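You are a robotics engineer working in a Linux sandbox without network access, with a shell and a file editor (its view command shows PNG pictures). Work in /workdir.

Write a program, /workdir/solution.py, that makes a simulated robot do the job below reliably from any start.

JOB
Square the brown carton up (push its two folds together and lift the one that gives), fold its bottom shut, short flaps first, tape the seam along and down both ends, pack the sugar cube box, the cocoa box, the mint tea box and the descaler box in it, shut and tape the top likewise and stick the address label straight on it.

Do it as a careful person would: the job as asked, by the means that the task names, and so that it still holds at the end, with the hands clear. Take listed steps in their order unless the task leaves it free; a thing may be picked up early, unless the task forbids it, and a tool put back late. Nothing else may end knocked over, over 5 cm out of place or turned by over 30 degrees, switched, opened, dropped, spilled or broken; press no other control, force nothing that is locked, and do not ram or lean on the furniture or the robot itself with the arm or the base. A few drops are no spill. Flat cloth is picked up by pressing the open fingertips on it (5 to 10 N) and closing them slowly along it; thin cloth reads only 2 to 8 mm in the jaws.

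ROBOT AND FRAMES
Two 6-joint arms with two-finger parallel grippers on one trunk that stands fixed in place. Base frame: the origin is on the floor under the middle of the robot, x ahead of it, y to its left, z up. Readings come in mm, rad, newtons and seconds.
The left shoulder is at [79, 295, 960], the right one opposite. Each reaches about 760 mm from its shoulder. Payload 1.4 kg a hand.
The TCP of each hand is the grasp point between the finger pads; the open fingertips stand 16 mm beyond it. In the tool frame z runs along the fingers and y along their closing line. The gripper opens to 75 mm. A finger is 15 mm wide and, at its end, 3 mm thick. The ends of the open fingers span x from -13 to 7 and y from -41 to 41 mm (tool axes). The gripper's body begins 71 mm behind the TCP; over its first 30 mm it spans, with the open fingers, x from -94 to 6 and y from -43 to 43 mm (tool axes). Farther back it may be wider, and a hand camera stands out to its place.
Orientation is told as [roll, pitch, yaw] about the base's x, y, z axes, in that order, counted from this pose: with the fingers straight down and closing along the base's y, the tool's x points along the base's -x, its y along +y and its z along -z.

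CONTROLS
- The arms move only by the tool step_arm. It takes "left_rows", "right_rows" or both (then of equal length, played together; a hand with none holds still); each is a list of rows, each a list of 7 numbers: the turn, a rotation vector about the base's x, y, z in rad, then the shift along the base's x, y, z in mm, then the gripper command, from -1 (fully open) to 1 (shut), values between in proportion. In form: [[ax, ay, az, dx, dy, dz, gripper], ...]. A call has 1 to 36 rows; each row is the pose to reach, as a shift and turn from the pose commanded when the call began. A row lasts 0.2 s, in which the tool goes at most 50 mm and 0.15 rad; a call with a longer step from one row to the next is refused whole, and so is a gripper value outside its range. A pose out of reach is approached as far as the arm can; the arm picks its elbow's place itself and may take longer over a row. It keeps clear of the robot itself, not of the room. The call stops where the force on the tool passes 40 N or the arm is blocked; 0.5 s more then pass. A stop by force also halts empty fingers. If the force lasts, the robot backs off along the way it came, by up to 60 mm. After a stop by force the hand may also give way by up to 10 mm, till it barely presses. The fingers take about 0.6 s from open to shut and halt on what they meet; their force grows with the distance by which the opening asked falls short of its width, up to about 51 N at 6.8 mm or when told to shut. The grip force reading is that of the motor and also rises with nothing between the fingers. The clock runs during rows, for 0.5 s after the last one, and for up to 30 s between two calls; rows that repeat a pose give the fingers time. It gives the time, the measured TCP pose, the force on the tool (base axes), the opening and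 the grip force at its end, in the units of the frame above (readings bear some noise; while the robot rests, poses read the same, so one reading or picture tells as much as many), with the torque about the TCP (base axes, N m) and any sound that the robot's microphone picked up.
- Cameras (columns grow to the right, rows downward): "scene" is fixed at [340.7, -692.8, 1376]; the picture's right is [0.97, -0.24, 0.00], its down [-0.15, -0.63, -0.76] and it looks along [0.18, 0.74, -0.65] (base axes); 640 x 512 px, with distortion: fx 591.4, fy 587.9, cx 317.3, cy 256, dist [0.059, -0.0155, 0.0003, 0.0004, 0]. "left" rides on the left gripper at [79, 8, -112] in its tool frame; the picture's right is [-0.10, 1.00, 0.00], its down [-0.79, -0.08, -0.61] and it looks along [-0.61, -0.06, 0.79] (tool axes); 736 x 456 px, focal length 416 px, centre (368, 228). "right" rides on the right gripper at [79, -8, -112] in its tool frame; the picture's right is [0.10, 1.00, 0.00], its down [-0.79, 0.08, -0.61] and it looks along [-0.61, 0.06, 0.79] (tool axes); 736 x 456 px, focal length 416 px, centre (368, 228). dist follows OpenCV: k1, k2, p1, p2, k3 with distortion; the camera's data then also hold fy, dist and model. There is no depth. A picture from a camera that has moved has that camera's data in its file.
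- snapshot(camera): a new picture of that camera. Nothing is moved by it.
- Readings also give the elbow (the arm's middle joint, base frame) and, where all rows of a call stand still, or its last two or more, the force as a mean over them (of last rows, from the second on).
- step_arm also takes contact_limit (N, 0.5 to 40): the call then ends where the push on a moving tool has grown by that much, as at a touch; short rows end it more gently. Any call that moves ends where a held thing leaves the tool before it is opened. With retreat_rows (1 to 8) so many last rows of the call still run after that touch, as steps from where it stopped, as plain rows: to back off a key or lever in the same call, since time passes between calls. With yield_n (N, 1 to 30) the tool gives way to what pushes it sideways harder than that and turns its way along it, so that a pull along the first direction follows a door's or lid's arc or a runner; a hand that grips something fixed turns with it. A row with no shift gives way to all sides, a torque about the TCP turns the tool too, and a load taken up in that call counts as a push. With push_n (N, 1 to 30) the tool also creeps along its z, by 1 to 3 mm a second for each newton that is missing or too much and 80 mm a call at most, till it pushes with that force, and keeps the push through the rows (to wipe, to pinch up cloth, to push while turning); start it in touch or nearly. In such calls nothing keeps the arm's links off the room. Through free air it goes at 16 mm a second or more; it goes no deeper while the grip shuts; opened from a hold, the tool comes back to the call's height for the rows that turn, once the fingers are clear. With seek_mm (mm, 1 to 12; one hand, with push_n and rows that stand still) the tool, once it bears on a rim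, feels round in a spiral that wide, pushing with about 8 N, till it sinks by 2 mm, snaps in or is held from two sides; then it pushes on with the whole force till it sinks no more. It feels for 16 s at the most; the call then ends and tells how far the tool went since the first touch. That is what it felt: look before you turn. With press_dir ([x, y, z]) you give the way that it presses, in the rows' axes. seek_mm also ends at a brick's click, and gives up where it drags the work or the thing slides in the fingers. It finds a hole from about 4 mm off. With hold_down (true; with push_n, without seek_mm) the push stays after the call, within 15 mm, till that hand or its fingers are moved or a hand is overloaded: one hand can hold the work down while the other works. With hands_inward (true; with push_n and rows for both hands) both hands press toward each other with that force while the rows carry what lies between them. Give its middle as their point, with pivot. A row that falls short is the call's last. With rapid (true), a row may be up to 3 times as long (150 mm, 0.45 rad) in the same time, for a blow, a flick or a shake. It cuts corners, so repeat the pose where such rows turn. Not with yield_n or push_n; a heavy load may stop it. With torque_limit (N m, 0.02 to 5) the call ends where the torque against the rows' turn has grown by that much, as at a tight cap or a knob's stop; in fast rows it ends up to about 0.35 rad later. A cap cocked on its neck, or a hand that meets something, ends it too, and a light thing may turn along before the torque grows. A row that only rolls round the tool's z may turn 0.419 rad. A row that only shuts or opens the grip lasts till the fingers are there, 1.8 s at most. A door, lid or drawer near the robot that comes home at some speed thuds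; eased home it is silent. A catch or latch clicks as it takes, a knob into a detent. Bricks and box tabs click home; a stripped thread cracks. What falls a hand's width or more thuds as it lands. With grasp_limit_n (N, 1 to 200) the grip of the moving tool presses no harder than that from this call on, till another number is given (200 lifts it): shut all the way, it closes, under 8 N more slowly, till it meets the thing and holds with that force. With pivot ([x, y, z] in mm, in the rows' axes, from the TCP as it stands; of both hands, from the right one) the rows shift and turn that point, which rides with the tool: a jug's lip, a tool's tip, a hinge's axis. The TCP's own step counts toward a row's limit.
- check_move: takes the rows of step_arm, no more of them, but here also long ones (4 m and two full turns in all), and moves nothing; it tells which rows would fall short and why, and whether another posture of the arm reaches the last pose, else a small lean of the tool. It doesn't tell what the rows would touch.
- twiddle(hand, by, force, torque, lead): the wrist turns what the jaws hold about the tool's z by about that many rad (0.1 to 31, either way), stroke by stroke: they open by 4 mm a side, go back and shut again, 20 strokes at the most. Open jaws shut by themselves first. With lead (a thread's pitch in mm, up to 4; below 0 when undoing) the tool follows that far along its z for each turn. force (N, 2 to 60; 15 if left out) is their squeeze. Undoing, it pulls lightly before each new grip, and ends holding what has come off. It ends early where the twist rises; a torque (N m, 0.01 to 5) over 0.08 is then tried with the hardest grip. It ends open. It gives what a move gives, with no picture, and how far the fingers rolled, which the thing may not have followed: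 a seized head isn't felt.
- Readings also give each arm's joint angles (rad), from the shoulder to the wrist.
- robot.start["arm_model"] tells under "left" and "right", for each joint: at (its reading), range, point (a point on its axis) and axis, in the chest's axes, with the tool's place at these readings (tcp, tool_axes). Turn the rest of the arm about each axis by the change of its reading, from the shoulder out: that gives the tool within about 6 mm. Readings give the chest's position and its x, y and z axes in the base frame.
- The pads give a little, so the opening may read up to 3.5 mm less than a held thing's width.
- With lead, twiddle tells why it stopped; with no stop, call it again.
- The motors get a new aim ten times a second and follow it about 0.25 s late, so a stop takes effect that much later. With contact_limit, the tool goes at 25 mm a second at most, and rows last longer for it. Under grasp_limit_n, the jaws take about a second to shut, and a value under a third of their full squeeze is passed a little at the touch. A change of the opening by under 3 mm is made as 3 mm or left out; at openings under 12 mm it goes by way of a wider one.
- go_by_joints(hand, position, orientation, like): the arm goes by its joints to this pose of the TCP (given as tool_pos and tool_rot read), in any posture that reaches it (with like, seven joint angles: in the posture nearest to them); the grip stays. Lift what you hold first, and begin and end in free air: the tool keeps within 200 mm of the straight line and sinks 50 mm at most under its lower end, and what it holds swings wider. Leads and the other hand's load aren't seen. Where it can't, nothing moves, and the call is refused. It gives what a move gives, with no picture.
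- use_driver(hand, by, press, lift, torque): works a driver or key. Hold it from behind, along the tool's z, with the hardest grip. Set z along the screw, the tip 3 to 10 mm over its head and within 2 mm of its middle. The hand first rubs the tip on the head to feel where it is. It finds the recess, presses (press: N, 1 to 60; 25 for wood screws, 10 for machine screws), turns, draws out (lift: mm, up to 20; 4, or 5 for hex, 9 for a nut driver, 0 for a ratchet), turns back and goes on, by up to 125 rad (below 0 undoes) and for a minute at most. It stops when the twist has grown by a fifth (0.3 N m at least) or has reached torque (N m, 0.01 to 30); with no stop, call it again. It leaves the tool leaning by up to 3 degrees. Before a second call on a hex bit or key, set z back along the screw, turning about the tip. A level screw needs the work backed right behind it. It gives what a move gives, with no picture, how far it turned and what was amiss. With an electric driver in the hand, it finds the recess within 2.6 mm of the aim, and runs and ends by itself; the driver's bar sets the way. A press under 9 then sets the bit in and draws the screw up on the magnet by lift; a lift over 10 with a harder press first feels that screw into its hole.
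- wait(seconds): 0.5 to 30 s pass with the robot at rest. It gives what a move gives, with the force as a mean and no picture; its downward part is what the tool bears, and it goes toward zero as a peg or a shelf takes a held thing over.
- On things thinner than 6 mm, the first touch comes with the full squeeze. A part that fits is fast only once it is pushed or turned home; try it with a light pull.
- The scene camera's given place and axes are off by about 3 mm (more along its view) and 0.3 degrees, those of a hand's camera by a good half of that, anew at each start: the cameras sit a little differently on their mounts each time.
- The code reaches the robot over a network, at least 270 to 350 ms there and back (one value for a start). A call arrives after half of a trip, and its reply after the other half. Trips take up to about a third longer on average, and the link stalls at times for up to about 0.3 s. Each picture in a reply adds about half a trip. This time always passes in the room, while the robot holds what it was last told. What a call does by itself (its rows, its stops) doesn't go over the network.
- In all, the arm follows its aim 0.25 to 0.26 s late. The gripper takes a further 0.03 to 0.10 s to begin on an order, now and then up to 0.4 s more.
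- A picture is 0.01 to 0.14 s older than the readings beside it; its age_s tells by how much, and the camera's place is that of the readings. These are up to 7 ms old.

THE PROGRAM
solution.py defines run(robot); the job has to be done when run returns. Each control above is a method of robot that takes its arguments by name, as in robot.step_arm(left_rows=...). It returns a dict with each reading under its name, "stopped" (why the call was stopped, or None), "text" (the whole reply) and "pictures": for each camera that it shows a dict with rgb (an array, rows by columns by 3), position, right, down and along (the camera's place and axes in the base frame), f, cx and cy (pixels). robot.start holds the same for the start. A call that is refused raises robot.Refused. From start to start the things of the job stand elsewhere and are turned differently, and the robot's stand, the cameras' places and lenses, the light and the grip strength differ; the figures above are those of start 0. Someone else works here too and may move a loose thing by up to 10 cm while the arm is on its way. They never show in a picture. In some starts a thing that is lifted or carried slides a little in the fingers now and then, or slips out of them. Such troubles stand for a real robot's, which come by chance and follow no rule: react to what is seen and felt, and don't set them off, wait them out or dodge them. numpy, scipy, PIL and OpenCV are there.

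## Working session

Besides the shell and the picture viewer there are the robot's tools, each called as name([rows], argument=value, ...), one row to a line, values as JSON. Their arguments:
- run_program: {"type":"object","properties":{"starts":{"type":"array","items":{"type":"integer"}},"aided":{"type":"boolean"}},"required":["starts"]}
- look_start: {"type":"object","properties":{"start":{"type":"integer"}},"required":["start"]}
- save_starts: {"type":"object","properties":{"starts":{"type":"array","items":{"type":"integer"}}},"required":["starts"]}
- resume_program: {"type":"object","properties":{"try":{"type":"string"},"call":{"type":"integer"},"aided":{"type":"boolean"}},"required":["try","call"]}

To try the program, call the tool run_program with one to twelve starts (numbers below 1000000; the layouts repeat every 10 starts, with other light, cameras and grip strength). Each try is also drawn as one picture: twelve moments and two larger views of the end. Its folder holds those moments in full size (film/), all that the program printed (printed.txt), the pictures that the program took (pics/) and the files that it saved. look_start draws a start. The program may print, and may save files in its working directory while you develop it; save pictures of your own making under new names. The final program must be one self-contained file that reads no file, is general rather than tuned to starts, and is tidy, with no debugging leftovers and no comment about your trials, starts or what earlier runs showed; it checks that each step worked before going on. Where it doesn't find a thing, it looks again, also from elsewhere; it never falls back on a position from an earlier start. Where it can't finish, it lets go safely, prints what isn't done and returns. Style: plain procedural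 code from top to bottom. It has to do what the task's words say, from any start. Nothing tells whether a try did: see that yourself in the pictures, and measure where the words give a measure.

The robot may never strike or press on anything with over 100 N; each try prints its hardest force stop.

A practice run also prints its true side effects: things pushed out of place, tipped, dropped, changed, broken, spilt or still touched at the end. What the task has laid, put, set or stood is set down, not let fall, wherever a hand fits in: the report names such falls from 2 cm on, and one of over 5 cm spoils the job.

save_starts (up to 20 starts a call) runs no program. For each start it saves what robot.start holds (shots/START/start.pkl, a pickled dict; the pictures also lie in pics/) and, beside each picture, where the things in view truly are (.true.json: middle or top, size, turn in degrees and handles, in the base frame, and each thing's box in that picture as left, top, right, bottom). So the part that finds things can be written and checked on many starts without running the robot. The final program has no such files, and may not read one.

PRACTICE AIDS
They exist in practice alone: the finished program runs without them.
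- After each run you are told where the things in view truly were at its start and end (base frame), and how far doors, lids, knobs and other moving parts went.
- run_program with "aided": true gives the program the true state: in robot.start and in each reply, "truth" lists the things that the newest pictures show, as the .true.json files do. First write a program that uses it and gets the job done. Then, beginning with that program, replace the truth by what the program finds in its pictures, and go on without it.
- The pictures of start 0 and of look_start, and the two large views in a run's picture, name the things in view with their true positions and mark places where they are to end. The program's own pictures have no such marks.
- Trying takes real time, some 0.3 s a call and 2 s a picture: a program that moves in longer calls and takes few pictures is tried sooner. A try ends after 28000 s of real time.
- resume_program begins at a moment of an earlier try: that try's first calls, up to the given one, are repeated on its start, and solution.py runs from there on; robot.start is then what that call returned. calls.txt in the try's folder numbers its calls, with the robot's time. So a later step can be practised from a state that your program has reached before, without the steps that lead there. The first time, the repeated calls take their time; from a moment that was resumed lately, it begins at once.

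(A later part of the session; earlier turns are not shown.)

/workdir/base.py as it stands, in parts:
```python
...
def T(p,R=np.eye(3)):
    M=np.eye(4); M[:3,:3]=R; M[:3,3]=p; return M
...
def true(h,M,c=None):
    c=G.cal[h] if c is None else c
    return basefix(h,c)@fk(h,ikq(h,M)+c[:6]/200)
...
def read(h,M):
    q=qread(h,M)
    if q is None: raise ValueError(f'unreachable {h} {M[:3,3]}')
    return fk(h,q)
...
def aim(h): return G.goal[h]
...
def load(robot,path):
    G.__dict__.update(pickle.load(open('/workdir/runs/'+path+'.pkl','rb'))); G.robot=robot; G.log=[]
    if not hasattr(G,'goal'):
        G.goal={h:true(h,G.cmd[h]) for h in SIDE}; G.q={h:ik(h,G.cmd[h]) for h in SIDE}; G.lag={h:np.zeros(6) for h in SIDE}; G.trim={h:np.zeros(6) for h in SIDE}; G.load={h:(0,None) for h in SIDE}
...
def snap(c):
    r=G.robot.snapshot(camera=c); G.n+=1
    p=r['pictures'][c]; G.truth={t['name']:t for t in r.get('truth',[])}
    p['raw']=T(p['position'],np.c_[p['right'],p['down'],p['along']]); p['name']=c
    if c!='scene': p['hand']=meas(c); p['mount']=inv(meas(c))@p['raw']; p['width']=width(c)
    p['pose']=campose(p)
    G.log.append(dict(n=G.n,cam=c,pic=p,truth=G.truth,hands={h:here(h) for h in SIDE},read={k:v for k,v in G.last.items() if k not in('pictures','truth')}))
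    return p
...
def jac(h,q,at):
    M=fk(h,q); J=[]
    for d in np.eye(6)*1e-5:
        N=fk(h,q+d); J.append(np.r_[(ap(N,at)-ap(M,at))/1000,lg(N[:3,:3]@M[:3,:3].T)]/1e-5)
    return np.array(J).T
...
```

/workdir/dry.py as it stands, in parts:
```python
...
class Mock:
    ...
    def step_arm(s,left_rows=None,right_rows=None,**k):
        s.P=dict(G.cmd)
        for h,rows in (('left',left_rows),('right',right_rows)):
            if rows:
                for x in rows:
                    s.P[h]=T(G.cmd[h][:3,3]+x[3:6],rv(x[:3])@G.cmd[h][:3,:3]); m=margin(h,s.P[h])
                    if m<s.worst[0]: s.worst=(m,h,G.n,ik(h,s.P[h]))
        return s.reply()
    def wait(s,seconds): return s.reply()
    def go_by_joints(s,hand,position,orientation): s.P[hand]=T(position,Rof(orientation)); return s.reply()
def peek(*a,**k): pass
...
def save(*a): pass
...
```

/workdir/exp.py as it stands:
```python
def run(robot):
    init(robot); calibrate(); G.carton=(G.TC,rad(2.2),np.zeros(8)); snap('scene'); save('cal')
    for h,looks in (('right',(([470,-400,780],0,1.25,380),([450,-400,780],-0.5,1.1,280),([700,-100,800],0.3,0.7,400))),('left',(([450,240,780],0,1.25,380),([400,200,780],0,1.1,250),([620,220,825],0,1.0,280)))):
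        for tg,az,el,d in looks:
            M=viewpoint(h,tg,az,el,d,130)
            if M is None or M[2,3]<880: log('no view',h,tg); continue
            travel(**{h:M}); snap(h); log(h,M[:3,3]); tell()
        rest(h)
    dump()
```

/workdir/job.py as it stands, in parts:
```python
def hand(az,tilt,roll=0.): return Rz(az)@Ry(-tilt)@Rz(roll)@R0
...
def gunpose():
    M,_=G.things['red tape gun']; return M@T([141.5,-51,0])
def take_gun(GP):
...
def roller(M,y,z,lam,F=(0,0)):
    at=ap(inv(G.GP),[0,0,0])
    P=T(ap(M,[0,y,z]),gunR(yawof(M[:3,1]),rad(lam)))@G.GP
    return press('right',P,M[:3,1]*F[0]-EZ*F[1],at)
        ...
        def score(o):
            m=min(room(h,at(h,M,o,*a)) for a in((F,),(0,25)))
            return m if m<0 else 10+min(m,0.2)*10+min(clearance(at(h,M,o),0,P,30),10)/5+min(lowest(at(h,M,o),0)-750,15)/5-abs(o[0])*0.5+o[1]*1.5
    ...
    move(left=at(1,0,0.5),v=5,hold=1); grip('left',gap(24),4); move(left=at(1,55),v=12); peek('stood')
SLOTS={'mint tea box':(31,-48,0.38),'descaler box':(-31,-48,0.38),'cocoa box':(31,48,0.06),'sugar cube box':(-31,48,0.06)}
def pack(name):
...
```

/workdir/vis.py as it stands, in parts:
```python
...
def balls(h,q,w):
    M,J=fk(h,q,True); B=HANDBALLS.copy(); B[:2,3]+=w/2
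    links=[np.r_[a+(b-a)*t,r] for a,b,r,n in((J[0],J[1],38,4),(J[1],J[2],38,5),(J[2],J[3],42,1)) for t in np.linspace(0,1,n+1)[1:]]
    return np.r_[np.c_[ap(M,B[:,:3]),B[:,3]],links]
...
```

```bash
cd /workdir && grep -h "short\|reach" runs/075_start2/dbg.txt | sed 's/.*\[\x27/[/' | cut -c1-400 | head -3; mkdir -p old && mv base.py vis.py aid.py job.py cal?.py dry.py exp.py old/ && cp an.py old/
cat > core.py <<'EOF'
"""Make up the brown carton, pack the four boxes in it, tape it shut and label it.

Lengths are in mm, angles in rad and forces in N. Poses are 4 x 4 matrices in the base frame.
"""
from functools import lru_cache
from itertools import product
from types import SimpleNamespace
import cv2
import numpy as np
from scipy.optimize import least_squares
from scipy.sparse.csgraph import dijkstra
from scipy.spatial import ConvexHull
from scipy.spatial.distance import cdist
from scipy.spatial.transform import Rotation

# All that the program knows of the robot and of the things on the table.
G=SimpleNamespace()
class Trouble(Exception):
    """A step has not gone as it should."""
def require(condition,complaint):
    if not condition: raise Trouble(complaint)

#### Geometry
PI=np.pi
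EX,EY,EZ=np.eye(3)
TABLE=750.
CORNERS=np.array(list(product((0.,1.),repeat=3)))
rad=np.radians
norm=np.linalg.norm
def rot(v): return Rotation.from_rotvec(v).as_matrix()
def rotvec(R): return Rotation.from_matrix(R).as_rotvec()
def Rx(a):
    c,s=np.cos(a),np.sin(a); return np.array([[1,0,0],[0,c,-s],[0,s,c]])
def Ry(a):
    c,s=np.cos(a),np.sin(a); return np.array([[c,0,s],[0,1,0],[-s,0,c]])
def Rz(a):
    c,s=np.cos(a),np.sin(a); return np.array([[c,-s,0],[s,c,0],[0,0,1]])
def unit(v): return np.asarray(v,float)/norm(v)
def azimuth(v): return np.arctan2(v[1],v[0])
def pose(place,R=np.eye(3)):
    M=np.eye(4); M[:3,:3]=R; M[:3,3]=place; return M
def inv(M): return pose(-M[:3,:3].T@M[:3,3],M[:3,:3].T)
def ap(M,points):
    """Apply a pose to points."""
    return np.asarray(points,float)@M[:3,:3].T+M[:3,3]
def shift(M,d): return pose(M[:3,3]+d,M[:3,:3])
def nudge(x):
    """Small pose change from a shift and a turn, the turn in mm on a lever of 200 mm."""
    return pose(x[:3],rot(np.asarray(x[3:6])/200))
def slid(M,dx,dy,turn=0.,about=(0,0,0)):
    """M slid on the table and turned about the upright through one of its own points."""
    p=ap(M,about); return pose(p+[dx,dy,0],Rz(turn))@pose(-p)@M
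def blend(A,B,t): return pose(A[:3,3]+(B[:3,3]-A[:3,3])*t,rot(rotvec(B[:3,:3]@A[:3,:3].T)*t)@A[:3,:3])
def apart(A,B):
    """Distance and angle between two poses."""
    return norm(B[:3,3]-A[:3,3]),norm(rotvec(B[:3,:3]@A[:3,:3].T))
def alike(A,B,distance,angle): return all(np.less(apart(A,B),(distance,angle)))
def slab(corner,a,b,c): return corner+CORNERS@np.array([a,b,c])
def block(low,high): return low+CORNERS*np.subtract(high,low)
def cloud(slabs,step=12.):
    """Points that fill these slabs."""
    points=[]
    for s in slabs:
        sides=s[[4,2,1]]-s[0]
        grid=np.meshgrid(*[np.linspace(0,1,int(norm(v)/step)+2) if norm(v)>5 else [0.5] for v in sides])
        points.append(s[0]+np.reshape(grid,(3,-1)).T@sides)
    return np.concatenate(points)
def slab_gap(points,slabs):
    """Least distance from the points to the slabs; below zero inside one."""
    gaps=[]
    for s in slabs:
        sides=s[[4,2,1]]-s[0]; size=norm(sides,axis=1); d=abs((points-s.mean(0))@sides.T/size)-size/2
        gaps.append((norm(np.maximum(d,0),axis=1)+np.minimum(d.max(1),0)).min())
    return min(gaps)

#### The arms
SIDE={'left':1.,'right':-1.}
OTHER={'left':'right','right':'left'}
DOWN=np.diag([-1.,1,-1])
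LIMITS=np.array([[-2.583,3.019],[-1.536,2.059],[0.45,3.054],[-1.536,1.536],[0.035,3.107],[-2.059,2.059]])
# Joint stiffness in N m per rad, and how far friction holds each joint behind its aim.
STIFFNESS=np.array([80,80,80,10,10,10.])
FRICTION=np.array([4,11,9,10,9,7])/1000
# The middle of the fingertips, and their edge on the camera's side, in the tool frame.
TIP=np.array([-3,0,16.])
NAIL=np.array([7,0,16.])
def shoulder(h): return np.array([60,300*SIDE[h],960.])
def chain(h,q):
    """Nominal tool pose and the places of the joints."""
    s=-SIDE[h]; R=Rz(s*q[0]); joints=[shoulder(h)+R@[20,0,0]]
    for angle,link in zip(q[1:4],([0,0,264],[-60,0,245],[0,0,74])):
        R=R@Ry(angle); joints.append(joints[-1]+R@link)
    R=R@Rx(s*(q[4]-PI/2))@Rz(s*q[5])
    return pose(joints[-1]+R@[44,0,166.3],R),joints
def forward(h,q): return chain(h,q)[0]
def inverse(h,M):
    """Nominal joint angles for a tool pose, or None."""
    s=-SIDE[h]; wrist=ap(M,[-44,0,-166.3])-shoulder(h); swing=azimuth(wrist); R=Rz(-swing)@M[:3,:3]
    pitch=(np.arctan2(R[0,2],R[2,2])+0.5)%(2*PI)-0.5; lean=-np.arcsin(np.clip(R[1,2],-1,1))
    roll=azimuth(((Ry(pitch)@Rx(lean)).T@R)[:,0])
    r=np.hypot(wrist[0],wrist[1])-20-74*np.sin(pitch); z=wrist[2]-74*np.cos(pitch); forearm=np.hypot(245,60)
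    c=(r*r+z*z-264**2-forearm**2)/(2*264*forearm)
    if abs(c)>1: return None
    bend=np.arccos(c); upper=np.arctan2(r,z)-np.arctan2(forearm*np.sin(bend),264+forearm*c); elbow=bend+np.arctan2(60,245)
    return np.array([s*swing,upper,elbow,pitch-upper-elbow,PI/2+s*lean,s*roll])
def posed(h,q,errors=None):
    """True tool pose at these joint readings."""
    e=G.errors[h] if errors is None else errors
    return pose(shoulder(h))@nudge(e[6:12])@pose(-shoulder(h))@forward(h,q+e[:6]/200)
def angles(h,M):
    """Joint readings at which the tool truly has this pose, or None."""
    e=G.errors[h]; q=inverse(h,pose(shoulder(h))@inv(nudge(e[6:12]))@pose(-shoulder(h))@M)
    return None if q is None else q-e[:6]/200
def room(h,*poses):
    """How far the joints stay from their limits in these poses; below zero out of reach."""
    least=9.
    for M in poses:
        q=angles(h,M)
        if q is None: return -1.
        least=min(least,(q-LIMITS[:,0]).min(),(LIMITS[:,1]-q).min())
    return least
def jacobian(h,q,point):
    """Metres that a point of the tool goes for each rad of each joint."""
    moved=np.array([ap(forward(h,q+d),point) for d in np.eye(6)*1e-5])
    return (moved-ap(forward(h,q),point)).T*100
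def press(h,M,force,point=TIP):
    """The aim that makes the soft arm push with this force while its tool is held at M."""
    q=angles(h,M)
    if q is None or not np.any(force): return M
    return posed(h,q+jacobian(h,q,point).T@force/STIFFNESS)
def facing(heading,tilt,roll=0.):
    """Tool axes with the fingers tilted from straight down toward a heading."""
    return Rz(heading)@Ry(-tilt)@Rz(roll)@DOWN
def tip(place,R,point=TIP):
    """Tool pose that puts a point of the tool at a place."""
    return pose(place-R@point,R)
def touch(place,normal,R):
    """Tool pose whose shut fingertips just reach a surface."""
    m=abs(R.T@normal); return tip(place+normal*(m[0]*10+m[1]*3.3),R)
def reading(h): return pose(G.last[h+'_tool_pos'],Rotation.from_euler('xyz',G.last[h+'_tool_rot']).as_matrix()@DOWN)
def joints(h): return np.delete(G.last[h+'_joint angles'],2)
def here(h): return posed(h,joints(h))
def width(h): return G.last[h+'_gripper_width']

#### Moving
def forget_aim(h):
    """Take the arm's present pose for its aim."""
    G.sent[h]=reading(h); G.q[h]=joints(h); G.aim[h]=here(h); G.lag[h]=np.zeros(6); G.trim[h]=np.zeros(6)
def command(h,M):
    """The pose to send so that the tool truly gets to M, against joint friction and its load."""
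    q=angles(h,M); require(q is not None,f'a pose is out of reach of the {h} arm')
    G.lag[h]=np.clip(G.lag[h]+4*(q-G.q[h]),-FRICTION,FRICTION); G.q[h]=q
    weight,centre=G.weight[h]; sag=jacobian(h,q,centre)[2]*weight/STIFFNESS if weight else 0
    return forward(h,q+G.lag[h]+G.trim[h]+sag)
def steps(A,B,stride,turn): return max(1,int(np.ceil(max(np.divide(apart(A,B),(stride,turn))))))
def play(paths,openings={},**options):
    """Send the hands through these poses, one a row, with these openings. Returns what the robot said."""
    rows={h:[] for h in paths}; sent=dict(G.sent); count=len(next(iter(paths.values()))); said=''
    widths={h:np.broadcast_to(openings.get(h,G.opening[h]),count) for h in paths}
    for i in range(count):
        new={h:command(h,path[i]) for h,path in paths.items()}; n=max(steps(sent[h],new[h],48,0.145) for h in paths)
        for h in paths:
            rows[h]+=[(blend(sent[h],new[h],(j+1)/n),widths[h][i]) for j in range(n)]; G.aim[h]=paths[h][i]
        sent.update(new)
    for i in range(0,len(next(iter(rows.values()))),36):
        call={}
        for h in paths:
            A=G.sent[h]; part=rows[h][i:i+36]; G.sent[h],G.opening[h]=part[-1]
            call[h+'_rows']=[np.r_[rotvec(M[:3,:3]@A[:3,:3].T),M[:3,3]-A[:3,3],1-w/37.5].round(5).tolist() for M,w in part]
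        G.last=G.robot.step_arm(**call,**options); said+=G.last['text']
        if G.last['stopped'] or 'out of reach' in G.last['text']:
            for h in paths: forget_aim(h); G.adrift.add(h)
            raise Trouble(f"a move was cut short ({G.last['stopped'] or 'out of reach'})")
    return said
def anchor(h):
    """Make the arm's aim known again after a move that was cut short."""
    M=forward(h,G.q[h]); turn=Rotation.from_matrix(M[:3,:3]@DOWN).as_euler('xyz'); G.adrift.discard(h)
    try: G.last=G.robot.go_by_joints(hand=h,position=M[:3,3].tolist(),orientation=turn.tolist())
    except G.robot.Refused: return
    G.sent[h]=M; G.lag[h]=np.zeros(6); G.trim[h]=np.zeros(6)
def move(stride,turn=None,hold=0,openings={},**goals):
    """Go straight through a pose or a list of poses for each hand, by at most stride and turn a row."""
    goals={h:[G.aim[h]]+(way if isinstance(way,list) else [way]) for h,way in goals.items()}
    paths={h:[] for h in goals}; turn=turn or min(0.13,stride*0.005)
    for k in range(1,len(next(iter(goals.values())))):
        n=max(steps(way[k-1],way[k],stride,turn) for way in goals.values())
        for h,way in goals.items(): paths[h]+=[blend(way[k-1],way[k],(i+1)/n) for i in range(n)]
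    return play({h:path+path[-1:]*hold for h,path in paths.items()},openings)
def miss(h,point=TIP):
    """From where a point of the tool should be to where it is."""
    return ap(here(h),point)-ap(G.aim[h],point)
def settle(*hands,within=1.5,point=TIP):
    """In free air, take out what the hands are off their aims."""
    for _ in range(3):
        off=[h for h in hands if norm(miss(h,point))>within or apart(here(h),G.aim[h])[1]>within*0.012]
        if not off: return
        for h in off:
            error=G.q[h]-joints(h); lag=np.where(abs(error)>0.003,np.sign(error)*FRICTION,G.lag[h]); onward=lag*G.lag[h]>0
            G.trim[h]=np.clip(G.trim[h]+np.where(onward,error,error/2),-0.06,0.06); G.lag[h]=np.where(onward,G.lag[h],lag*0.6)
        play({h:[G.aim[h]]*2 for h in off})
def grip(h,opening,**options): play({h:[G.aim[h]]*5},{h:opening},**options)
def wait(seconds): G.last=G.robot.wait(seconds=seconds)

#### Keeping clear
FINGER=np.array([(7,0,16),(-13,0,16),(7,3.5,16),(-13,3.5,16),(7,0,-71),(7,23,-62),(7,23,-71),(7,6,-8),(-62,0,-48),(-62,0,-71),(-62,23,-62),(-62,23,-71)],float)
HAND_BALLS=np.array([(-3,0,0,12),(-22,0,-42,36),(-44,0,-85,62),(-44,0,-150,38),(-44,0,-205,42),(80,0,-114,28),(30,0,-158,14)],float)
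TRUNK=block((98,-280,760),(102,280,920))
def hand_parts(w):
    """Convex pieces of a hand that is open by w: fingers, their slides, body, motor, camera, bracket and wrist."""
    parts=[FINGER*[1,s,1]+[0,s*w/2,0] for s in(1,-1)]
    for s in(1,-1): parts+=[block((-96,s*w/2,-72),(-36,s*(w/2+24),-50)),block((-36,s*(w/2+23),-80),(8,s*(w/2-39),-62))]
    parts+=[block((-94,-43,-101),(6,43,-71)),block((-76,-32,-240),(-12,32,-100)),block((62,-24,-132),(98,24,-96))]
    return parts+[slab(np.array([-12,-6,-198]),(82,0,65),(0,12,0),(0,0,16)),block((-84,-45,-290),(-4,45,-200))]
@lru_cache(None)
def hand_planes(w): return [np.unique(ConvexHull(part).equations.round(4),axis=0) for part in hand_parts(w)]
def hand_gaps(M,w,points):
    """How far each point is from a hand, up to 99."""
    local=ap(inv(M),points); gaps=np.full(len(points),99.); near=np.flatnonzero((abs(local-[0,0,-135])<[150,110,205]).all(1))
    for planes in hand_planes(round(w)): gaps[near]=np.minimum(gaps[near],(local[near]@planes[:,:3].T+planes[:,3]).max(1))
    return gaps
def hand_height(M,w):
    """Height over the table of a hand's lowest part, the fingers aside."""
    return ap(M,np.concatenate(hand_parts(w)[2:]))[:,2].min()-TABLE
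def carried(h,M): return np.c_[ap(M,G.load[h][:,:3]),G.load[h][:,3]]
def links(h,q):
    """Balls (centre, radius) round the links of an arm."""
    at=chain(h,q)[1]
    return np.array([np.r_[a+(b-a)*t,r] for a,b,r,n in zip(at,at[1:],(38,38,42),(5,5,1)) for t in np.arange(1,n+1)/n])
def arm_balls(h,q,w):
    M=posed(h,q); hand=np.c_[ap(M,HAND_BALLS[:,:3]),HAND_BALLS[:,3]]; hand[:2,3]+=w/2
    return np.r_[hand,links(h,q),carried(h,M)]
def obstacles():
    """Points of all that the arms must keep clear of, and where each thing's points begin."""
    groups=[cloud(solids(name),15) for name in G.things]+[cloud([TRUNK],25)]
    if G.carton: groups.append(cloud(panels(G.carton)))
    return np.concatenate(groups),np.cumsum([0]+[len(g) for g in groups[:-1]])
def clearances(h,q,w,things):
    """Distances of an arm and its load from each thing, from the table and from the other arm."""
    points,first=things; M=posed(h,q); load=carried(h,M); balls=np.r_[links(h,q),load]
    gaps=np.minimum((cdist(points,balls[:,:3])-balls[:,3]).min(1),hand_gaps(M,w,points))
    height=(load[:,2]-load[:,3]-TABLE+5).min(initial=hand_height(M,w))
    own=arm_balls(h,q,w); other=arm_balls(OTHER[h],G.q[OTHER[h]],width(OTHER[h]))
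    return np.r_[np.minimum.reduceat(gaps,first),height,(cdist(own[:,:3],other[:,:3])-own[:,3:]-other[:,3]).min()]
def route(h,goal,w):
    """Joint angles to pass through on the way to a pose, by a lazy search over lifted and backed-off postures."""
    things=obstacles(); ends=[G.q[h],angles(h,goal)]; given=[clearances(h,q,w,things) for q in ends]
    nodes=list(ends); random=np.random.default_rng(0)
    for M in(G.aim[h],goal):
        inward=unit((shoulder(h)-M[:3,3])*[1,1,0])
        for back,up,near in((40,0,0),(90,0,0),(0,50,0),(0,110,0),(0,180,0),(50,60,0),(80,130,0),(0,80,60),(0,160,80)):
            N=shift(M,-M[:3,2]*back+EZ*up+inward*near)
            if room(h,N)>0.05: nodes.append(angles(h,N))
    while len(nodes)<60:
        place=random.uniform([250,-80,930],[520,420,1130])*[1,SIDE[h],1]
        N=pose(place,facing(*random.uniform([-1.2,0,-1.2],[0.4,1.2,1.2])*[SIDE[h],1,1]))
        if room(h,N)>0.1: nodes.append(angles(h,N))
    nodes=np.array(nodes); length=cdist(nodes,nodes,'chebyshev')+0.05; cost=length.copy(); known={}
    def lack(i,j):
        worst=0.
        for q in np.linspace(nodes[i],nodes[j],int(length[i,j]/0.04)+2)[1:]:
            need=np.minimum(28,np.min([gaps+50*abs(q-end).max() for gaps,end in zip(given,ends)],0))-3
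            worst=max(worst,(need-clearances(h,q,w,things)).max())
            if worst>25: break
        return worst
    while True:
        toward=dijkstra(cost,indices=1,return_predecessors=True)[1]; way=[0]
        while way[-1]!=1: way.append(toward[way[-1]])
        new=[edge for edge in zip(way,way[1:]) if edge not in known]
        if not new: break
        i,j=new[0]; known[i,j]=known[j,i]=lack(i,j); cost[i,j]=cost[j,i]=length[i,j]+known[i,j]
    log('  route',h,len(way)-2,'lack %.0f'%max(known[e] for e in zip(way,way[1:])))
    return nodes[way]
def travel(openings={},**goals):
    """Take each hand in turn to its pose, round all that is in the way."""
    for h,M in goals.items():
        require(room(h,M)>0,f'a pose is out of reach of the {h} arm')
        if h in G.adrift: anchor(h)
        opening=openings.get(h,G.opening[h]); way=route(h,M,max(width(h),opening)); path=[]
        for a,b in zip(way,way[1:]):
            leg=[posed(h,a),posed(h,b)]
            while max(steps(A,B,42,0.13) for A,B in zip(leg,leg[1:]))>1:
                leg=[posed(h,q) for q in np.linspace(a,b,len(leg)+1+len(leg)//6)]
            path+=leg[1:]+leg[-1:]
        half=len(path)//2; path+=path[-1:]*max(0,4-half)
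        play({h:path},{h:[G.opening[h]]*half+[opening]*(len(path)-half)})
def park(*hands): travel(**{h:posed(h,G.park[h]) for h in hands or SIDE})
EOF
cat > sight.py <<'EOF'

#### The things
CARD=3.2
BOXES={'sugar cube box':('blue',(88,52,36)),'cocoa box':('red',(90,50,40)),'mint tea box':('green',(75,54,40)),'descaler box':('yellow',(80,46,30))}
# The gun's frame has its origin in the roller, x from the handle to the roller and z along the roller.
HUB=np.array([-105.5,59,0])
GUN_BALLS=np.array([(0,0,0,30),(-50,15,0,38),(-105,59,0,62),(-180,32,0,22),(-230,32,0,22),(-280,32,0,22)],float)
GUN_RED=[block((-295,22,-13),(-165,43,13)),HUB+[(36*np.cos(a),36*np.sin(a),26) for a in np.arange(20)*PI/10]]
# The leaflet's frame lies in the middle of its front edge, the label's in its middle.
LEAFLET=slab(np.array([0,-210,0]),(134,0,265),(0,420,0),(2,0,-1))
LABEL=block((-57,-38,-0.2),(57,38,0.2))
def appearance(name):
    """A thing's colour, the parts that show it, and the height of its frame."""
    if name in BOXES:
        size=G.sizes[name]; return BOXES[name][0],[block(-size/2,size/2)],TABLE+size[2]/2
    return {'tape gun':('red',GUN_RED,779),'label':('white',[LABEL],825),'leaflet':('white',[LEAFLET],TABLE)}[name]
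def solids(name):
    """Slabs that hold a thing, where it stands."""
    if name=='tape gun': parts=[block((-295,20,-15),(-160,45,15)),block((-160,5,-29),(-52,113,29)),block((-52,-14,-29),(14,45,29))]
    elif name=='label': parts=[block((-35,-61,-75),(86,61,0)),LABEL]
    else: parts=appearance(name)[1]
    return ap(G.things[name],parts)
def carton(frame,skew,flaps):
    """A state of the carton.

    The frame lies in the middle of the front wall's outside, with x along that wall, y from bottom to top and z inward.
    The skew is the angle between front and side wall. The flaps are front, right, back and left, first at the bottom.
    """
    return SimpleNamespace(frame=frame,skew=skew,flaps=np.array(flaps,float))
def centre(c): return np.array([75*np.cos(c.skew),0,CARD+75*np.sin(c.skew)])
def panels(c):
    """The four walls and eight flaps as slabs."""
    side=np.array([np.cos(c.skew),0,np.sin(c.skew)])*150; folds=np.array([[-105,0,CARD],[105,0,CARD]]); folds=np.r_[folds,folds[::-1]+side]
    slabs=np.zeros((12,8,3))
    for i,(a,b) in enumerate(zip(folds,np.roll(folds,-1,0))):
        along=unit(b-a); out=np.array([along[2],0,-along[0]]); half=47. if i%2 else 50.5
        slabs[i]=slab(a-EY*half,b-a,EY*2*half,out*CARD)
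        for k,end in((i,-EY),(i+4,EY)):
            cos,sin=np.cos(c.flaps[k]),np.sin(c.flaps[k]); face=out*cos+end*sin
            slabs[4+k]=slab(a+along*3+end*half+(out-face)*CARD/2,b-a-6*along,(end*cos-out*sin)*76.3,face*CARD)
    return ap(c.frame,slabs)
def middle(c=None):
    """Upright frame in the carton's middle, with y along its long walls toward the robot's left."""
    c=c or G.carton; y=unit(c.frame[:3,0]*[1,1,0]); y*=np.sign(y[1])
    return pose(ap(c.frame,centre(c)),np.c_[np.cross(y,EZ),y,EZ])
def placed(M,c=None):
    """The carton as it would be with its middle at M."""
    c=c or G.carton; return carton(M@inv(middle(c))@c.frame,c.skew,c.flaps)
def upper_flaps():
    """Numbers of the flaps at the upper end of the standing carton: the near and far long one, the left and right short one."""
    first=0 if G.carton.frame[2,1]<0 else 4; at=ap(inv(middle()),panels(carton(G.carton.frame,G.carton.skew,np.zeros(8))).mean(1))[4+first:8+first]
    return first+np.array([at[:,0].argmin(),at[:,0].argmax(),at[:,1].argmax(),at[:,1].argmin()])
FLAT=panels(carton(np.eye(4),rad(2.2),np.zeros(8)))

#### Pictures
# Shares of red, green and blue once a camera is balanced so that the card reads CARD_COLOUR.
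CARD_COLOUR=np.array([1.25,1.03,0.77])
HUES={'white':(.325,.333,.342),'card':(.41,.338,.252),'tape':(.5,.335,.165),'red':(.55,.23,.22),'yellow':(.46,.39,.15),'green':(.23,.46,.31),'blue':(.17,.29,.54),'teal':(.15,.41,.44)}
# For each colour, the mix of the channels in which its edges stand out.
CONTRAST={'white':(0,0,.4),'card':(1,0,-1),'red':(1,-1,0),'yellow':(.5,.5,-1),'green':(-.5,1,-.5),'blue':(-.5,-.5,1)}
def mount(h):
    """Nominal pose of a hand's camera in its tool frame."""
    along=unit([-0.61,-0.06*SIDE[h],0.79]); down=unit(np.cross(along,[-0.1*SIDE[h],1,0]))
    return pose([79,8*SIDE[h],-112],np.c_[np.cross(down,along),down,along])
def camera_pose(p,errors=None):
    e=G.errors[p['name']] if errors is None else errors
    return p['given']@nudge(e) if p['name']=='scene' else posed(p['name'],p['joints'],e)@p['given']@nudge(e[12:])
def project(p,points):
    Q=ap(inv(p['pose']),points); z=np.maximum(Q[...,2],5); x=Q[...,0]/z; y=Q[...,1]/z
    k1,k2,p1,p2,k3=p.get('dist',np.zeros(5)); r=np.minimum(x*x+y*y,1.5); g=1+r*(k1+r*(k2+r*k3))
    x,y=x*g+2*p1*x*y+p2*(r+2*x*x),y*g+p1*(r+2*y*y)+2*p2*x*y
    return np.stack([x*p['f']+p['cx'],y*p.get('fy',p['f'])+p['cy']],-1)-0.5
def depth(p,points): return ap(inv(p['pose']),points)[...,2]
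def lookup(image,pixels):
    """The image's values at these pixels; zero beyond its border."""
    u=np.rint(pixels).astype(int); size=np.array(image.shape[1::-1]); v=np.clip(u,0,size-1)
    return image[v[...,1],v[...,0]]*(u==v).all(-1)
def paint(p,parts,balls=()):
    """Where convex parts and balls show in a picture."""
    mask=np.zeros(p['rgb'].shape[:2],'u1')
    for part in parts:
        if depth(p,part).min()>15: cv2.fillConvexPoly(mask,cv2.convexHull(np.clip(project(p,part),-5e3,5e3).astype('i4')),1)
    for ball in balls:
        z=depth(p,ball[:3])
        if z>ball[3]: cv2.circle(mask,project(p,ball[:3]).astype(int).tolist(),int(1.15*ball[3]*p['f']/z),1,-1)
    return mask
def arm_shadow(p,h,q):
    """What an arm and its load hide in a picture."""
    M=posed(h,q); parts=hand_parts(width(h)); balls=carried(h,M)
    if p['name']==h: parts=parts[:7]
    else: balls=np.r_[balls,links(h,q),[np.r_[shoulder(h),55]]]
    return paint(p,[ap(M,part) for part in parts],balls)
def snap(name):
    """A new picture, with its camera's true pose and the pixels that the arms leave open."""
    p=G.robot.snapshot(camera=name)['pictures'][name]; p['name']=name; p['given']=pose(p['position'],np.c_[p['right'],p['down'],p['along']])
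    if name in SIDE: p['given']=inv(reading(name))@p['given']; p['joints']=joints(name)
    p['pose']=camera_pose(p); grow=9 if name=='scene' else 21
    p['open']=cv2.dilate(sum(arm_shadow(p,h,joints(h)) for h in SIDE),np.ones((grow,grow),'u1'))==0
    return p
def balanced(p,blur): return cv2.GaussianBlur(p['rgb'].astype('f4'),(0,0),blur)*G.gains[p['name']].astype('f4')
def coloured(p,colour):
    """Where a picture has this colour."""
    image=balanced(p,1.)+0.03; shares=image/image.sum(2,keepdims=True)
    nearest=cdist(shares.reshape(-1,3),list(HUES.values())).argmin(1).reshape(shares.shape[:2]); names=list(HUES)
    if colour=='white': return (nearest==0)&(image.min(2)>1.25)
    return np.isin(nearest,[names.index(n) for n in(('card','tape') if colour=='card' else(colour,))])
def outline(p,parts,step):
    """Points along the outline of convex parts: the corners that each lies between, how far along, and its outward normal."""
    corners=np.concatenate(parts); pixels=project(p,corners); first=np.cumsum([0]+[len(part) for part in parts])
    hulls=[a+cv2.convexHull(pixels[a:b].astype('f4'),returnPoints=False)[:,0] for a,b in zip(first,first[1:])]
    i=np.concatenate(hulls); j=np.concatenate([np.roll(hull,-1) for hull in hulls]); run=pixels[j]-pixels[i]
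    normals=np.c_[run[:,1],-run[:,0]]/np.maximum(norm(run,axis=1,keepdims=True),1e-9)
    counts=np.rint(norm(corners[j]-corners[i],axis=1)/step).astype(int); edge=np.repeat(np.arange(len(i)),counts)
    t=np.concatenate([(np.arange(n)+0.5)/max(n,1) for n in counts])[:,None]; points=corners[i[edge]]*(1-t)+corners[j[edge]]*t
    keep=depth(p,points)>40; starts=np.cumsum([0]+[len(hull) for hull in hulls[:-1]])
    for out in(1.5,3,6):
        beyond=(project(p,points)+normals[edge]*out)@normals.T-(normals*pixels[i]).sum(1)
        keep&=np.maximum.reduceat(beyond,starts,axis=1).min(1)>0
    return i[edge][keep],j[edge][keep],t[keep],normals[edge][keep]
def between(parts,i,j,t):
    corners=np.concatenate(parts); return corners[i]*(1-t)+corners[j]*t
def search(pictures,colour,shape,span,step,turns):
    """The slide (dx, dy, turn) at which shape(dx, dy, turn) best frames the colour."""
    maps=[(p,coloured(p,colour)*p['open'],p['open']) for p in pictures]; best=np.zeros(3)
    for span,step,turns in((span,step,turns),(step*1.5,step/2,np.linspace(-1,1,5)*np.ptp(turns)/len(turns))):
        grid=np.array([(x,y,0) for x,y in product(np.arange(-span,span+1,step),repeat=2)]); found=[]
        for turn in best[2]+turns:
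            parts=shape(best[0],best[1],turn); score=np.zeros(len(grid))
            for p,mask,seen in maps:
                i,j,t,normals=outline(p,parts,8); some=slice(None,None,1+len(i)//70); points=between(parts,i,j,t)[some]
                if not len(points): continue
                out=normals[some]@p['pose'][:3,:2].T*step*0.8
                inner,outer=(project(p,grid[:,None]+points+side*out) for side in(-1,1))
                both=lookup(seen,inner)&lookup(seen,outer)
                score+=(both*(lookup(mask,inner)*1.2-0.2-lookup(mask,outer))).mean(1)
            found.append((score.max(),*(best[:2]+grid[score.argmax(),:2]),turn))
        best=np.array(max(found)[1:])
    return best
def edges(contrast,pixels,normals,radius):
    """Along each normal, the place where the contrast falls most steeply, and whether it is an edge."""
    offsets=np.arange(-radius-1,radius+1.1,0.5); at=(pixels[:,None]+normals[:,None]*offsets[:,None]).astype('f4')
    profile=cv2.remap(contrast,at[...,0],at[...,1],cv2.INTER_LINEAR,borderMode=cv2.BORDER_REPLICATE)
    fall=profile[:,:-4]-profile[:,4:]; offsets=offsets[2:-2]
    k=np.clip((fall*(1-0.3*abs(offsets)/radius)).argmax(1),1,len(offsets)-2); a,b,c=(fall[np.arange(len(k)),k+d] for d in(-1,0,1))
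    offset=offsets[k]+0.25*np.clip((a-c)/np.minimum(a-2*b+c,-1e-6),-2,2)
    return pixels+normals*offset[:,None],b>0.07
def refine(pictures,colour,shape,start,spread,radii):
    """Fit shape(*x) to the edges in the pictures, x being within about spread of start; the radii of the search are in mm.

    Returns x, the share of the outline that is in view, the share of that which meets an edge, and how well x is known.
    """
    contrasts=[balanced(p,0.7)@np.float32(CONTRAST[colour]) for p in pictures]; x=np.array(start,float)
    def misfit(x,matches):
        parts=shape(*x)
        return np.concatenate([((project(p,between(parts,*where))-edge)*normals).sum(1)/slack for p,where,edge,normals,slack in matches]+[(x-start)/spread])
    for radius in radii:
        parts=shape(*x); matches=[]; whole=seen=0; step=np.clip(np.ptp(np.concatenate(parts),axis=0).max()/30,3,7)
        for p,contrast in zip(pictures,contrasts):
            i,j,t,normals=outline(p,parts,step); points=between(parts,i,j,t); pixels=project(p,points); whole+=len(i)
            shown=lookup(p['open'],pixels+normals*3)&lookup(p['open'],pixels-normals*3); seen+=shown.sum()
            if not shown.any(): continue
            reach=max(2.5,radius*p['f']/np.median(depth(p,points)))
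            edge,real=edges(contrast,pixels,normals,reach); ok=shown&real&lookup(p['open'],edge)
            matches.append((p,(i[ok],j[ok],t[ok]),edge[ok],normals[ok],reach/4))
        if sum(len(m[2]) for m in matches)<12: return SimpleNamespace(x=x,seen=seen/max(whole,1),agree=0.,known=np.diag(1/np.square(spread)))
        fit=least_squares(misfit,x,loss='cauchy',x_scale=spread,max_nfev=12,args=(matches,)); x=fit.x
    return SimpleNamespace(x=x,seen=seen/whole,agree=(abs(fit.fun[:-len(x)])<2.2).sum()/seen,known=fit.jac.T@fit.jac)
def doubt(fit):
    """Standard error of a fitted slide, in mm on a lever of 100 mm."""
    return norm(np.sqrt(np.diag(np.linalg.inv(fit.known))[:3])*[1,1,100])
def behind_things(p,place,*spared):
    """The picture with those pixels shut that things nearer than a place may hide."""
    nearer=[part for name in G.things if name not in spared for part in solids(name) if norm(part.mean(0)-p['pose'][:3,3])<norm(place-p['pose'][:3,3])]
    return dict(p,open=p['open']&(cv2.dilate(paint(p,nearer),np.ones((5,5),'u1'))==0))
def locate(name,pictures,guess,span,turn):
    """A thing's pose within span and turn of a guess, or None."""
    colour,parts,height=appearance(name); guess=shift(guess,EZ*(height-guess[2,3])); pivot=np.concatenate(parts).mean(0)
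    def shape(*x): return [ap(slid(guess,*x,pivot),part) for part in parts]
    size=np.ptp(np.concatenate(parts),axis=0).max(); step=20 if name=='leaflet' else 9
    start=search(pictures,colour,shape,span,step,np.linspace(-turn,turn,3+int(turn*size/step/1.5)))
    pictures=[behind_things(p,ap(slid(guess,*start,pivot),pivot),name) for p in pictures]
    fit=refine(pictures,colour,shape,start,[30,30,0.4],(step*1.2,step/2,3,2))
    fill=[coloured(p,colour)[(paint(p,shape(*fit.x))>0)&p['open']] for p in pictures]; fill=np.concatenate(fill+[[0]]).mean()
    log('  locate',name,[p['name'] for p in pictures],fit.x,'seen %.2f agree %.2f fill %.2f doubt %.1f'%(fit.seen,fit.agree,fill,doubt(fit)))
    if fit.agree>(0.45 if name=='leaflet' else 0.6) and fill>0.45 and fit.seen>0.3 and doubt(fit)<4: return slid(guess,*fit.x,pivot)
    return None
EOF
cat > dev.py <<'EOF'

import pickle,os,time,traceback
np.set_printoptions(precision=1,suppress=True,linewidth=200)
LOGF=[]
def log(*a):
    if not LOGF: LOGF.append(open('dbg.txt','w'))
    print(*a,file=LOGF[0],flush=True)
EOF
cat > an.py <<'EOF'
for f in ('core','sight','dev'): exec(compile(open(f'/workdir/{f}.py').read(),f,'exec'))
import json
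from PIL import Image
def log(*a):
    if VERB: print(*a)
VERB=True
def fresh():
    G.__dict__.update(errors={'left':np.zeros(18),'right':np.zeros(18),'scene':np.zeros(6)},gains={},things={},carton=None,load={h:np.zeros((0,4)) for h in SIDE},sizes={n:np.array(b[1],float) for n,b in BOXES.items()})
def shot(k,cam='scene'):
    s=pickle.load(open(f'/workdir/shots/{k}/start.pkl','rb')); fresh(); G.last=s
    G.robot=SimpleNamespace(snapshot=lambda camera: s); p=snap(cam)
    d=json.load(open(f'/workdir/shots/{k}/pics/000_{cam}.true.json')); d=d if isinstance(d,list) else d.get('things',d)
    return p,{t['name']:t for t in d},s
def L(run): return pickle.load(open(f'/workdir/runs/{run}/log.pkl','rb'))
def grid(ims,cols,out='/workdir/tmp/m.png'):
    h=max(i.shape[0] for i in ims); w=max(i.shape[1] for i in ims); rows=(len(ims)+cols-1)//cols
    W=np.zeros((h*rows,w*cols,3),'u1')
    for j,i in enumerate(ims): W[j//cols*h:j//cols*h+i.shape[0],j%cols*w:j%cols*w+i.shape[1]]=i
    Image.fromarray(W).save(out)
def gam(i,g=0.6): return (255*(i/255.)**g).astype('u1')
def draw(p,parts,img=None,col=(0,255,0)):
    if img is None: img=gam(p['rgb']); img[~p['open']]=img[~p['open']]//2+np.array([60,0,60],'u1')
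    i,j,t,n=outline(p,parts,4)
    for u in project(p,between(parts,i,j,t)): cv2.circle(img,(u*4).astype(int).clip(-9999,9999).tolist(),3,col,-1,cv2.LINE_AA,2)
    return img
def small(i,f): return cv2.resize(i,None,fx=f,fy=f,interpolation=cv2.INTER_AREA)
EOF
cat > t.py <<'EOF'
exec(open('an.py').read())
VERB=False
ims=[]; err={}
for k in range(0,50):
    p,t,s=shot(k); v=p['rgb'].reshape(-1,3); br=v.min(1); G.gains['scene']=2.25/np.median(v[br>np.percentile(br,93)],0)
    t0=time.time(); F0=pose([470,-30,750],Rz(-PI/2)); shape=lambda *x: ap(slid(F0,*x,(75,0,0)),FLAT)
    st=search([p],'card',shape,200,20,np.arange(-0.7,0.71,0.1)); f=refine([p],'card',shape,st,[30,30,.3],(20,10,5,3)); C=slid(F0,*f.x,(75,0,0))
    w=t.get('brown carton left wall'); out=[k,'%.2f/%.2f'%(f.seen,f.agree),w and (ap(C,[-30,0,0])-w['centre'])[:2]]
    G.gains['scene']=CARD_COLOUR/np.median(p['rgb'][(paint(p,shape(*f.x))>0)&p['open']],0)
    img=draw(p,shape(*f.x))
    for n,g,sp,tu in [('leaflet',(720,-80),140,.4),('tape gun',(630,-440),150,.5),('label',(630,220),150,.6)]+[(n,(440,240),220,PI/2) for n in ('mint tea box','sugar cube box','descaler box','cocoa box')]:
        M=locate(n,[p],pose([*g,0]),sp,tu); tr=t.get(n,t.get('address '+n))
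        if M is not None: G.things[n]=M; draw(p,[ap(M,x) for x in appearance(n)[1]],img,(255,255,0))
        out.append(n[:3]+(':-' if M is None else ':ok' if tr is None else ':%.0f'%norm(M[:2,3]-tr['centre'][:2])))
    print(*out,'%.1fs'%(time.time()-t0))
    if k in(5,10,14,26,45,49): ims.append(img)
grid(ims,3)
EOF
python3 t.py
```

```text
[right hand out of reach, approached as far as the arm can: row 3 (row 3: the arm would meet the other arm; short by 4.0 mm and 0.017 rad)']
0 1.00/0.80 [4.6 5.3] lea:ok tap:ok lab:10 min:7 sug:5 des:7 coc:- 2.9s
1 1.00/0.85 [-2.3 -1.8] lea:ok tap:ok lab:4 min:4 sug:4 des:5 coc:4 2.8s
2 1.00/0.93 [0.5 2.2] lea:ok tap:ok lab:3 min:2 sug:- des:- coc:- 2.8s
3 1.00/0.85 [ 0.9 -2. ] lea:ok tap:- lab:3 min:3 sug:1 des:2 coc:1 2.7s
4 1.00/0.93 [-3.9 -4.8] lea:ok tap:ok lab:13 min:10 sug:7 des:11 coc:- 2.8s
5 0.79/1.00 [-2.3  1.3] lea:ok tap:ok lab:3 min:- sug:4 des:3 coc:3 2.8s
6 0.86/0.94 [-2. -4.] lea:ok tap:ok lab:6 min:6 sug:6 des:5 coc:4 2.8s
7 1.00/0.99 [-0.9 -4.8] lea:ok tap:ok lab:6 min:7 sug:8 des:8 coc:8 2.8s
8 1.00/0.94 [-5.7  8.4] lea:ok tap:ok lab:11 min:10 sug:10 des:13 coc:- 2.8s
9 1.00/0.95 [ 0.5 -0.5] lea:ok tap:ok lab:2 min:2 sug:2 des:3 coc:2 2.7s
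10 0.89/1.00 [-3.1 -3. ] lea:ok tap:ok lab:6 min:5 sug:- des:6 coc:- 2.8s
11 1.00/0.87 [-4.3 -0.8] lea:ok tap:ok lab:7 min:6 sug:5 des:7 coc:- 2.8s
12 0.89/0.77 [-3.6  4. ] lea:ok tap:ok lab:9 min:9 sug:- des:10 coc:- 2.8s
13 1.00/0.88 [ 0.1 -1.2] lea:ok tap:ok lab:3 min:2 sug:2 des:2 coc:- 2.8s
14 1.00/0.92 [-4.7 -0.9] lea:ok tap:ok lab:- min:- sug:5 des:6 coc:- 2.9s
15 1.00/1.00 [ 5.9 -4.8] lea:ok tap:ok lab:10 min:10 sug:- des:13 coc:- 2.9s
16 0.86/0.91 [-6.   4.1] lea:ok tap:ok lab:9 min:8 sug:10 des:10 coc:9 2.6s
17 0.91/0.98 [ 1.6 -6.2] lea:ok tap:ok lab:9 min:23 sug:- des:10 coc:- 2.9s
18 1.00/0.98 [2.9 2.3] lea:ok tap:ok lab:3 min:3 sug:- des:- coc:- 2.8s
19 1.00/0.97 [-0.8 -0.4] lea:ok tap:ok lab:4 min:4 sug:- des:5 coc:- 2.8s
20 1.00/0.85 [ 2.5 -2.3] lea:ok tap:ok lab:3 min:3 sug:3 des:3 coc:3 2.9s
21 1.00/0.88 [2.  1.8] lea:ok tap:ok lab:2 min:2 sug:2 des:3 coc:- 2.8s
22 0.88/0.89 [1.3 4.3] lea:ok tap:ok lab:4 min:4 sug:- des:4 coc:- 2.7s
23 1.00/0.94 [-8.6 -3.6] lea:ok tap:ok lab:14 min:12 sug:12 des:14 coc:- 2.7s
24 1.00/0.90 [1.  3.6] lea:ok tap:ok lab:4 min:3 sug:2 des:- coc:1 2.8s
25 1.00/0.84 [3.5 1.2] lea:ok tap:ok lab:5 min:4 sug:- des:5 coc:- 2.7s
26 1.00/0.94 [-1.  -3.1] lea:ok tap:ok lab:10 min:9 sug:8 des:11 coc:9 2.7s
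27 1.00/0.93 [-2.6 -4.9] lea:ok tap:ok lab:6 min:7 sug:- des:8 coc:- 2.9s
28 1.00/0.95 [-0.6 -0.6] lea:ok tap:ok lab:5 min:4 sug:3 des:5 coc:- 2.6s
29 1.00/0.99 [ 2.2 -1.9] lea:ok tap:ok lab:6 min:6 sug:- des:7 coc:6 2.6s
30 1.00/0.87 [ 0.8 -5.7] lea:ok tap:ok lab:6 min:6 sug:6 des:6 coc:27 2.8s
31 1.00/0.78 [-2.2 -4. ] lea:ok tap:ok lab:4 min:5 sug:5 des:6 coc:5 2.9s
32 0.89/0.93 [-0.6  0.2] lea:ok tap:ok lab:1 min:1 sug:- des:2 coc:- 2.8s
33 1.00/0.94 [ 1.5 -1.6] lea:ok tap:ok lab:3 min:3 sug:- des:- coc:- 2.8s
34 1.00/0.87 [-4.1 -6.1] lea:ok tap:- lab:14 min:13 sug:11 des:16 coc:- 2.8s
35 1.00/0.99 [-1.2 -8. ] lea:ok tap:ok lab:11 min:11 sug:11 des:12 coc:- 2.8s
36 1.00/0.89 [-12.5  -7.6] lea:ok tap:ok lab:21 min:19 sug:- des:- coc:- 2.7s
37 0.85/0.87 [-0.6  5. ] lea:ok tap:ok lab:7 min:5 sug:- des:- coc:- 2.8s
38 1.00/0.80 [1.2 6.2] lea:ok tap:ok lab:6 min:6 sug:8 des:9 coc:- 2.7s
39 0.91/0.98 [ 1.7 -2.1] lea:ok tap:ok lab:6 min:5 sug:- des:6 coc:- 2.7s
40 1.00/0.72 [-6.6  2. ] lea:ok tap:ok lab:8 min:8 sug:- des:9 coc:- 2.7s
41 1.00/0.90 [1.3 3.3] lea:ok tap:ok lab:4 min:3 sug:3 des:3 coc:3 2.6s
42 0.98/0.71 [-2.7  2.4] lea:ok tap:ok lab:9 min:20 sug:- des:- coc:- 2.7s
43 1.00/0.95 [-0.8  1.7] lea:ok tap:ok lab:2 min:1 sug:1 des:2 coc:2 2.8s
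44 0.93/0.89 [-1.7 -0.8] lea:ok tap:ok lab:5 min:- sug:4 des:- coc:- 2.8s
45 0.83/0.79 [ 0.6 -3.6] lea:ok tap:- lab:2 min:1 sug:2 des:2 coc:3 2.7s
46 1.00/0.96 [-3.5 -1.1] lea:ok tap:ok lab:5 min:6 sug:- des:5 coc:- 2.7s
47 1.00/0.90 [6.7 7.6] lea:ok tap:- lab:13 min:10 sug:9 des:12 coc:- 2.8s
48 1.00/0.93 [-1.9 -1.5] lea:ok tap:ok lab:5 min:5 sug:3 des:5 coc:- 2.7s
49 0.78/0.64 [13.7 -6.8] lea:ok tap:ok lab:1 min:- sug:- des:1 coc:29 2.6s
```

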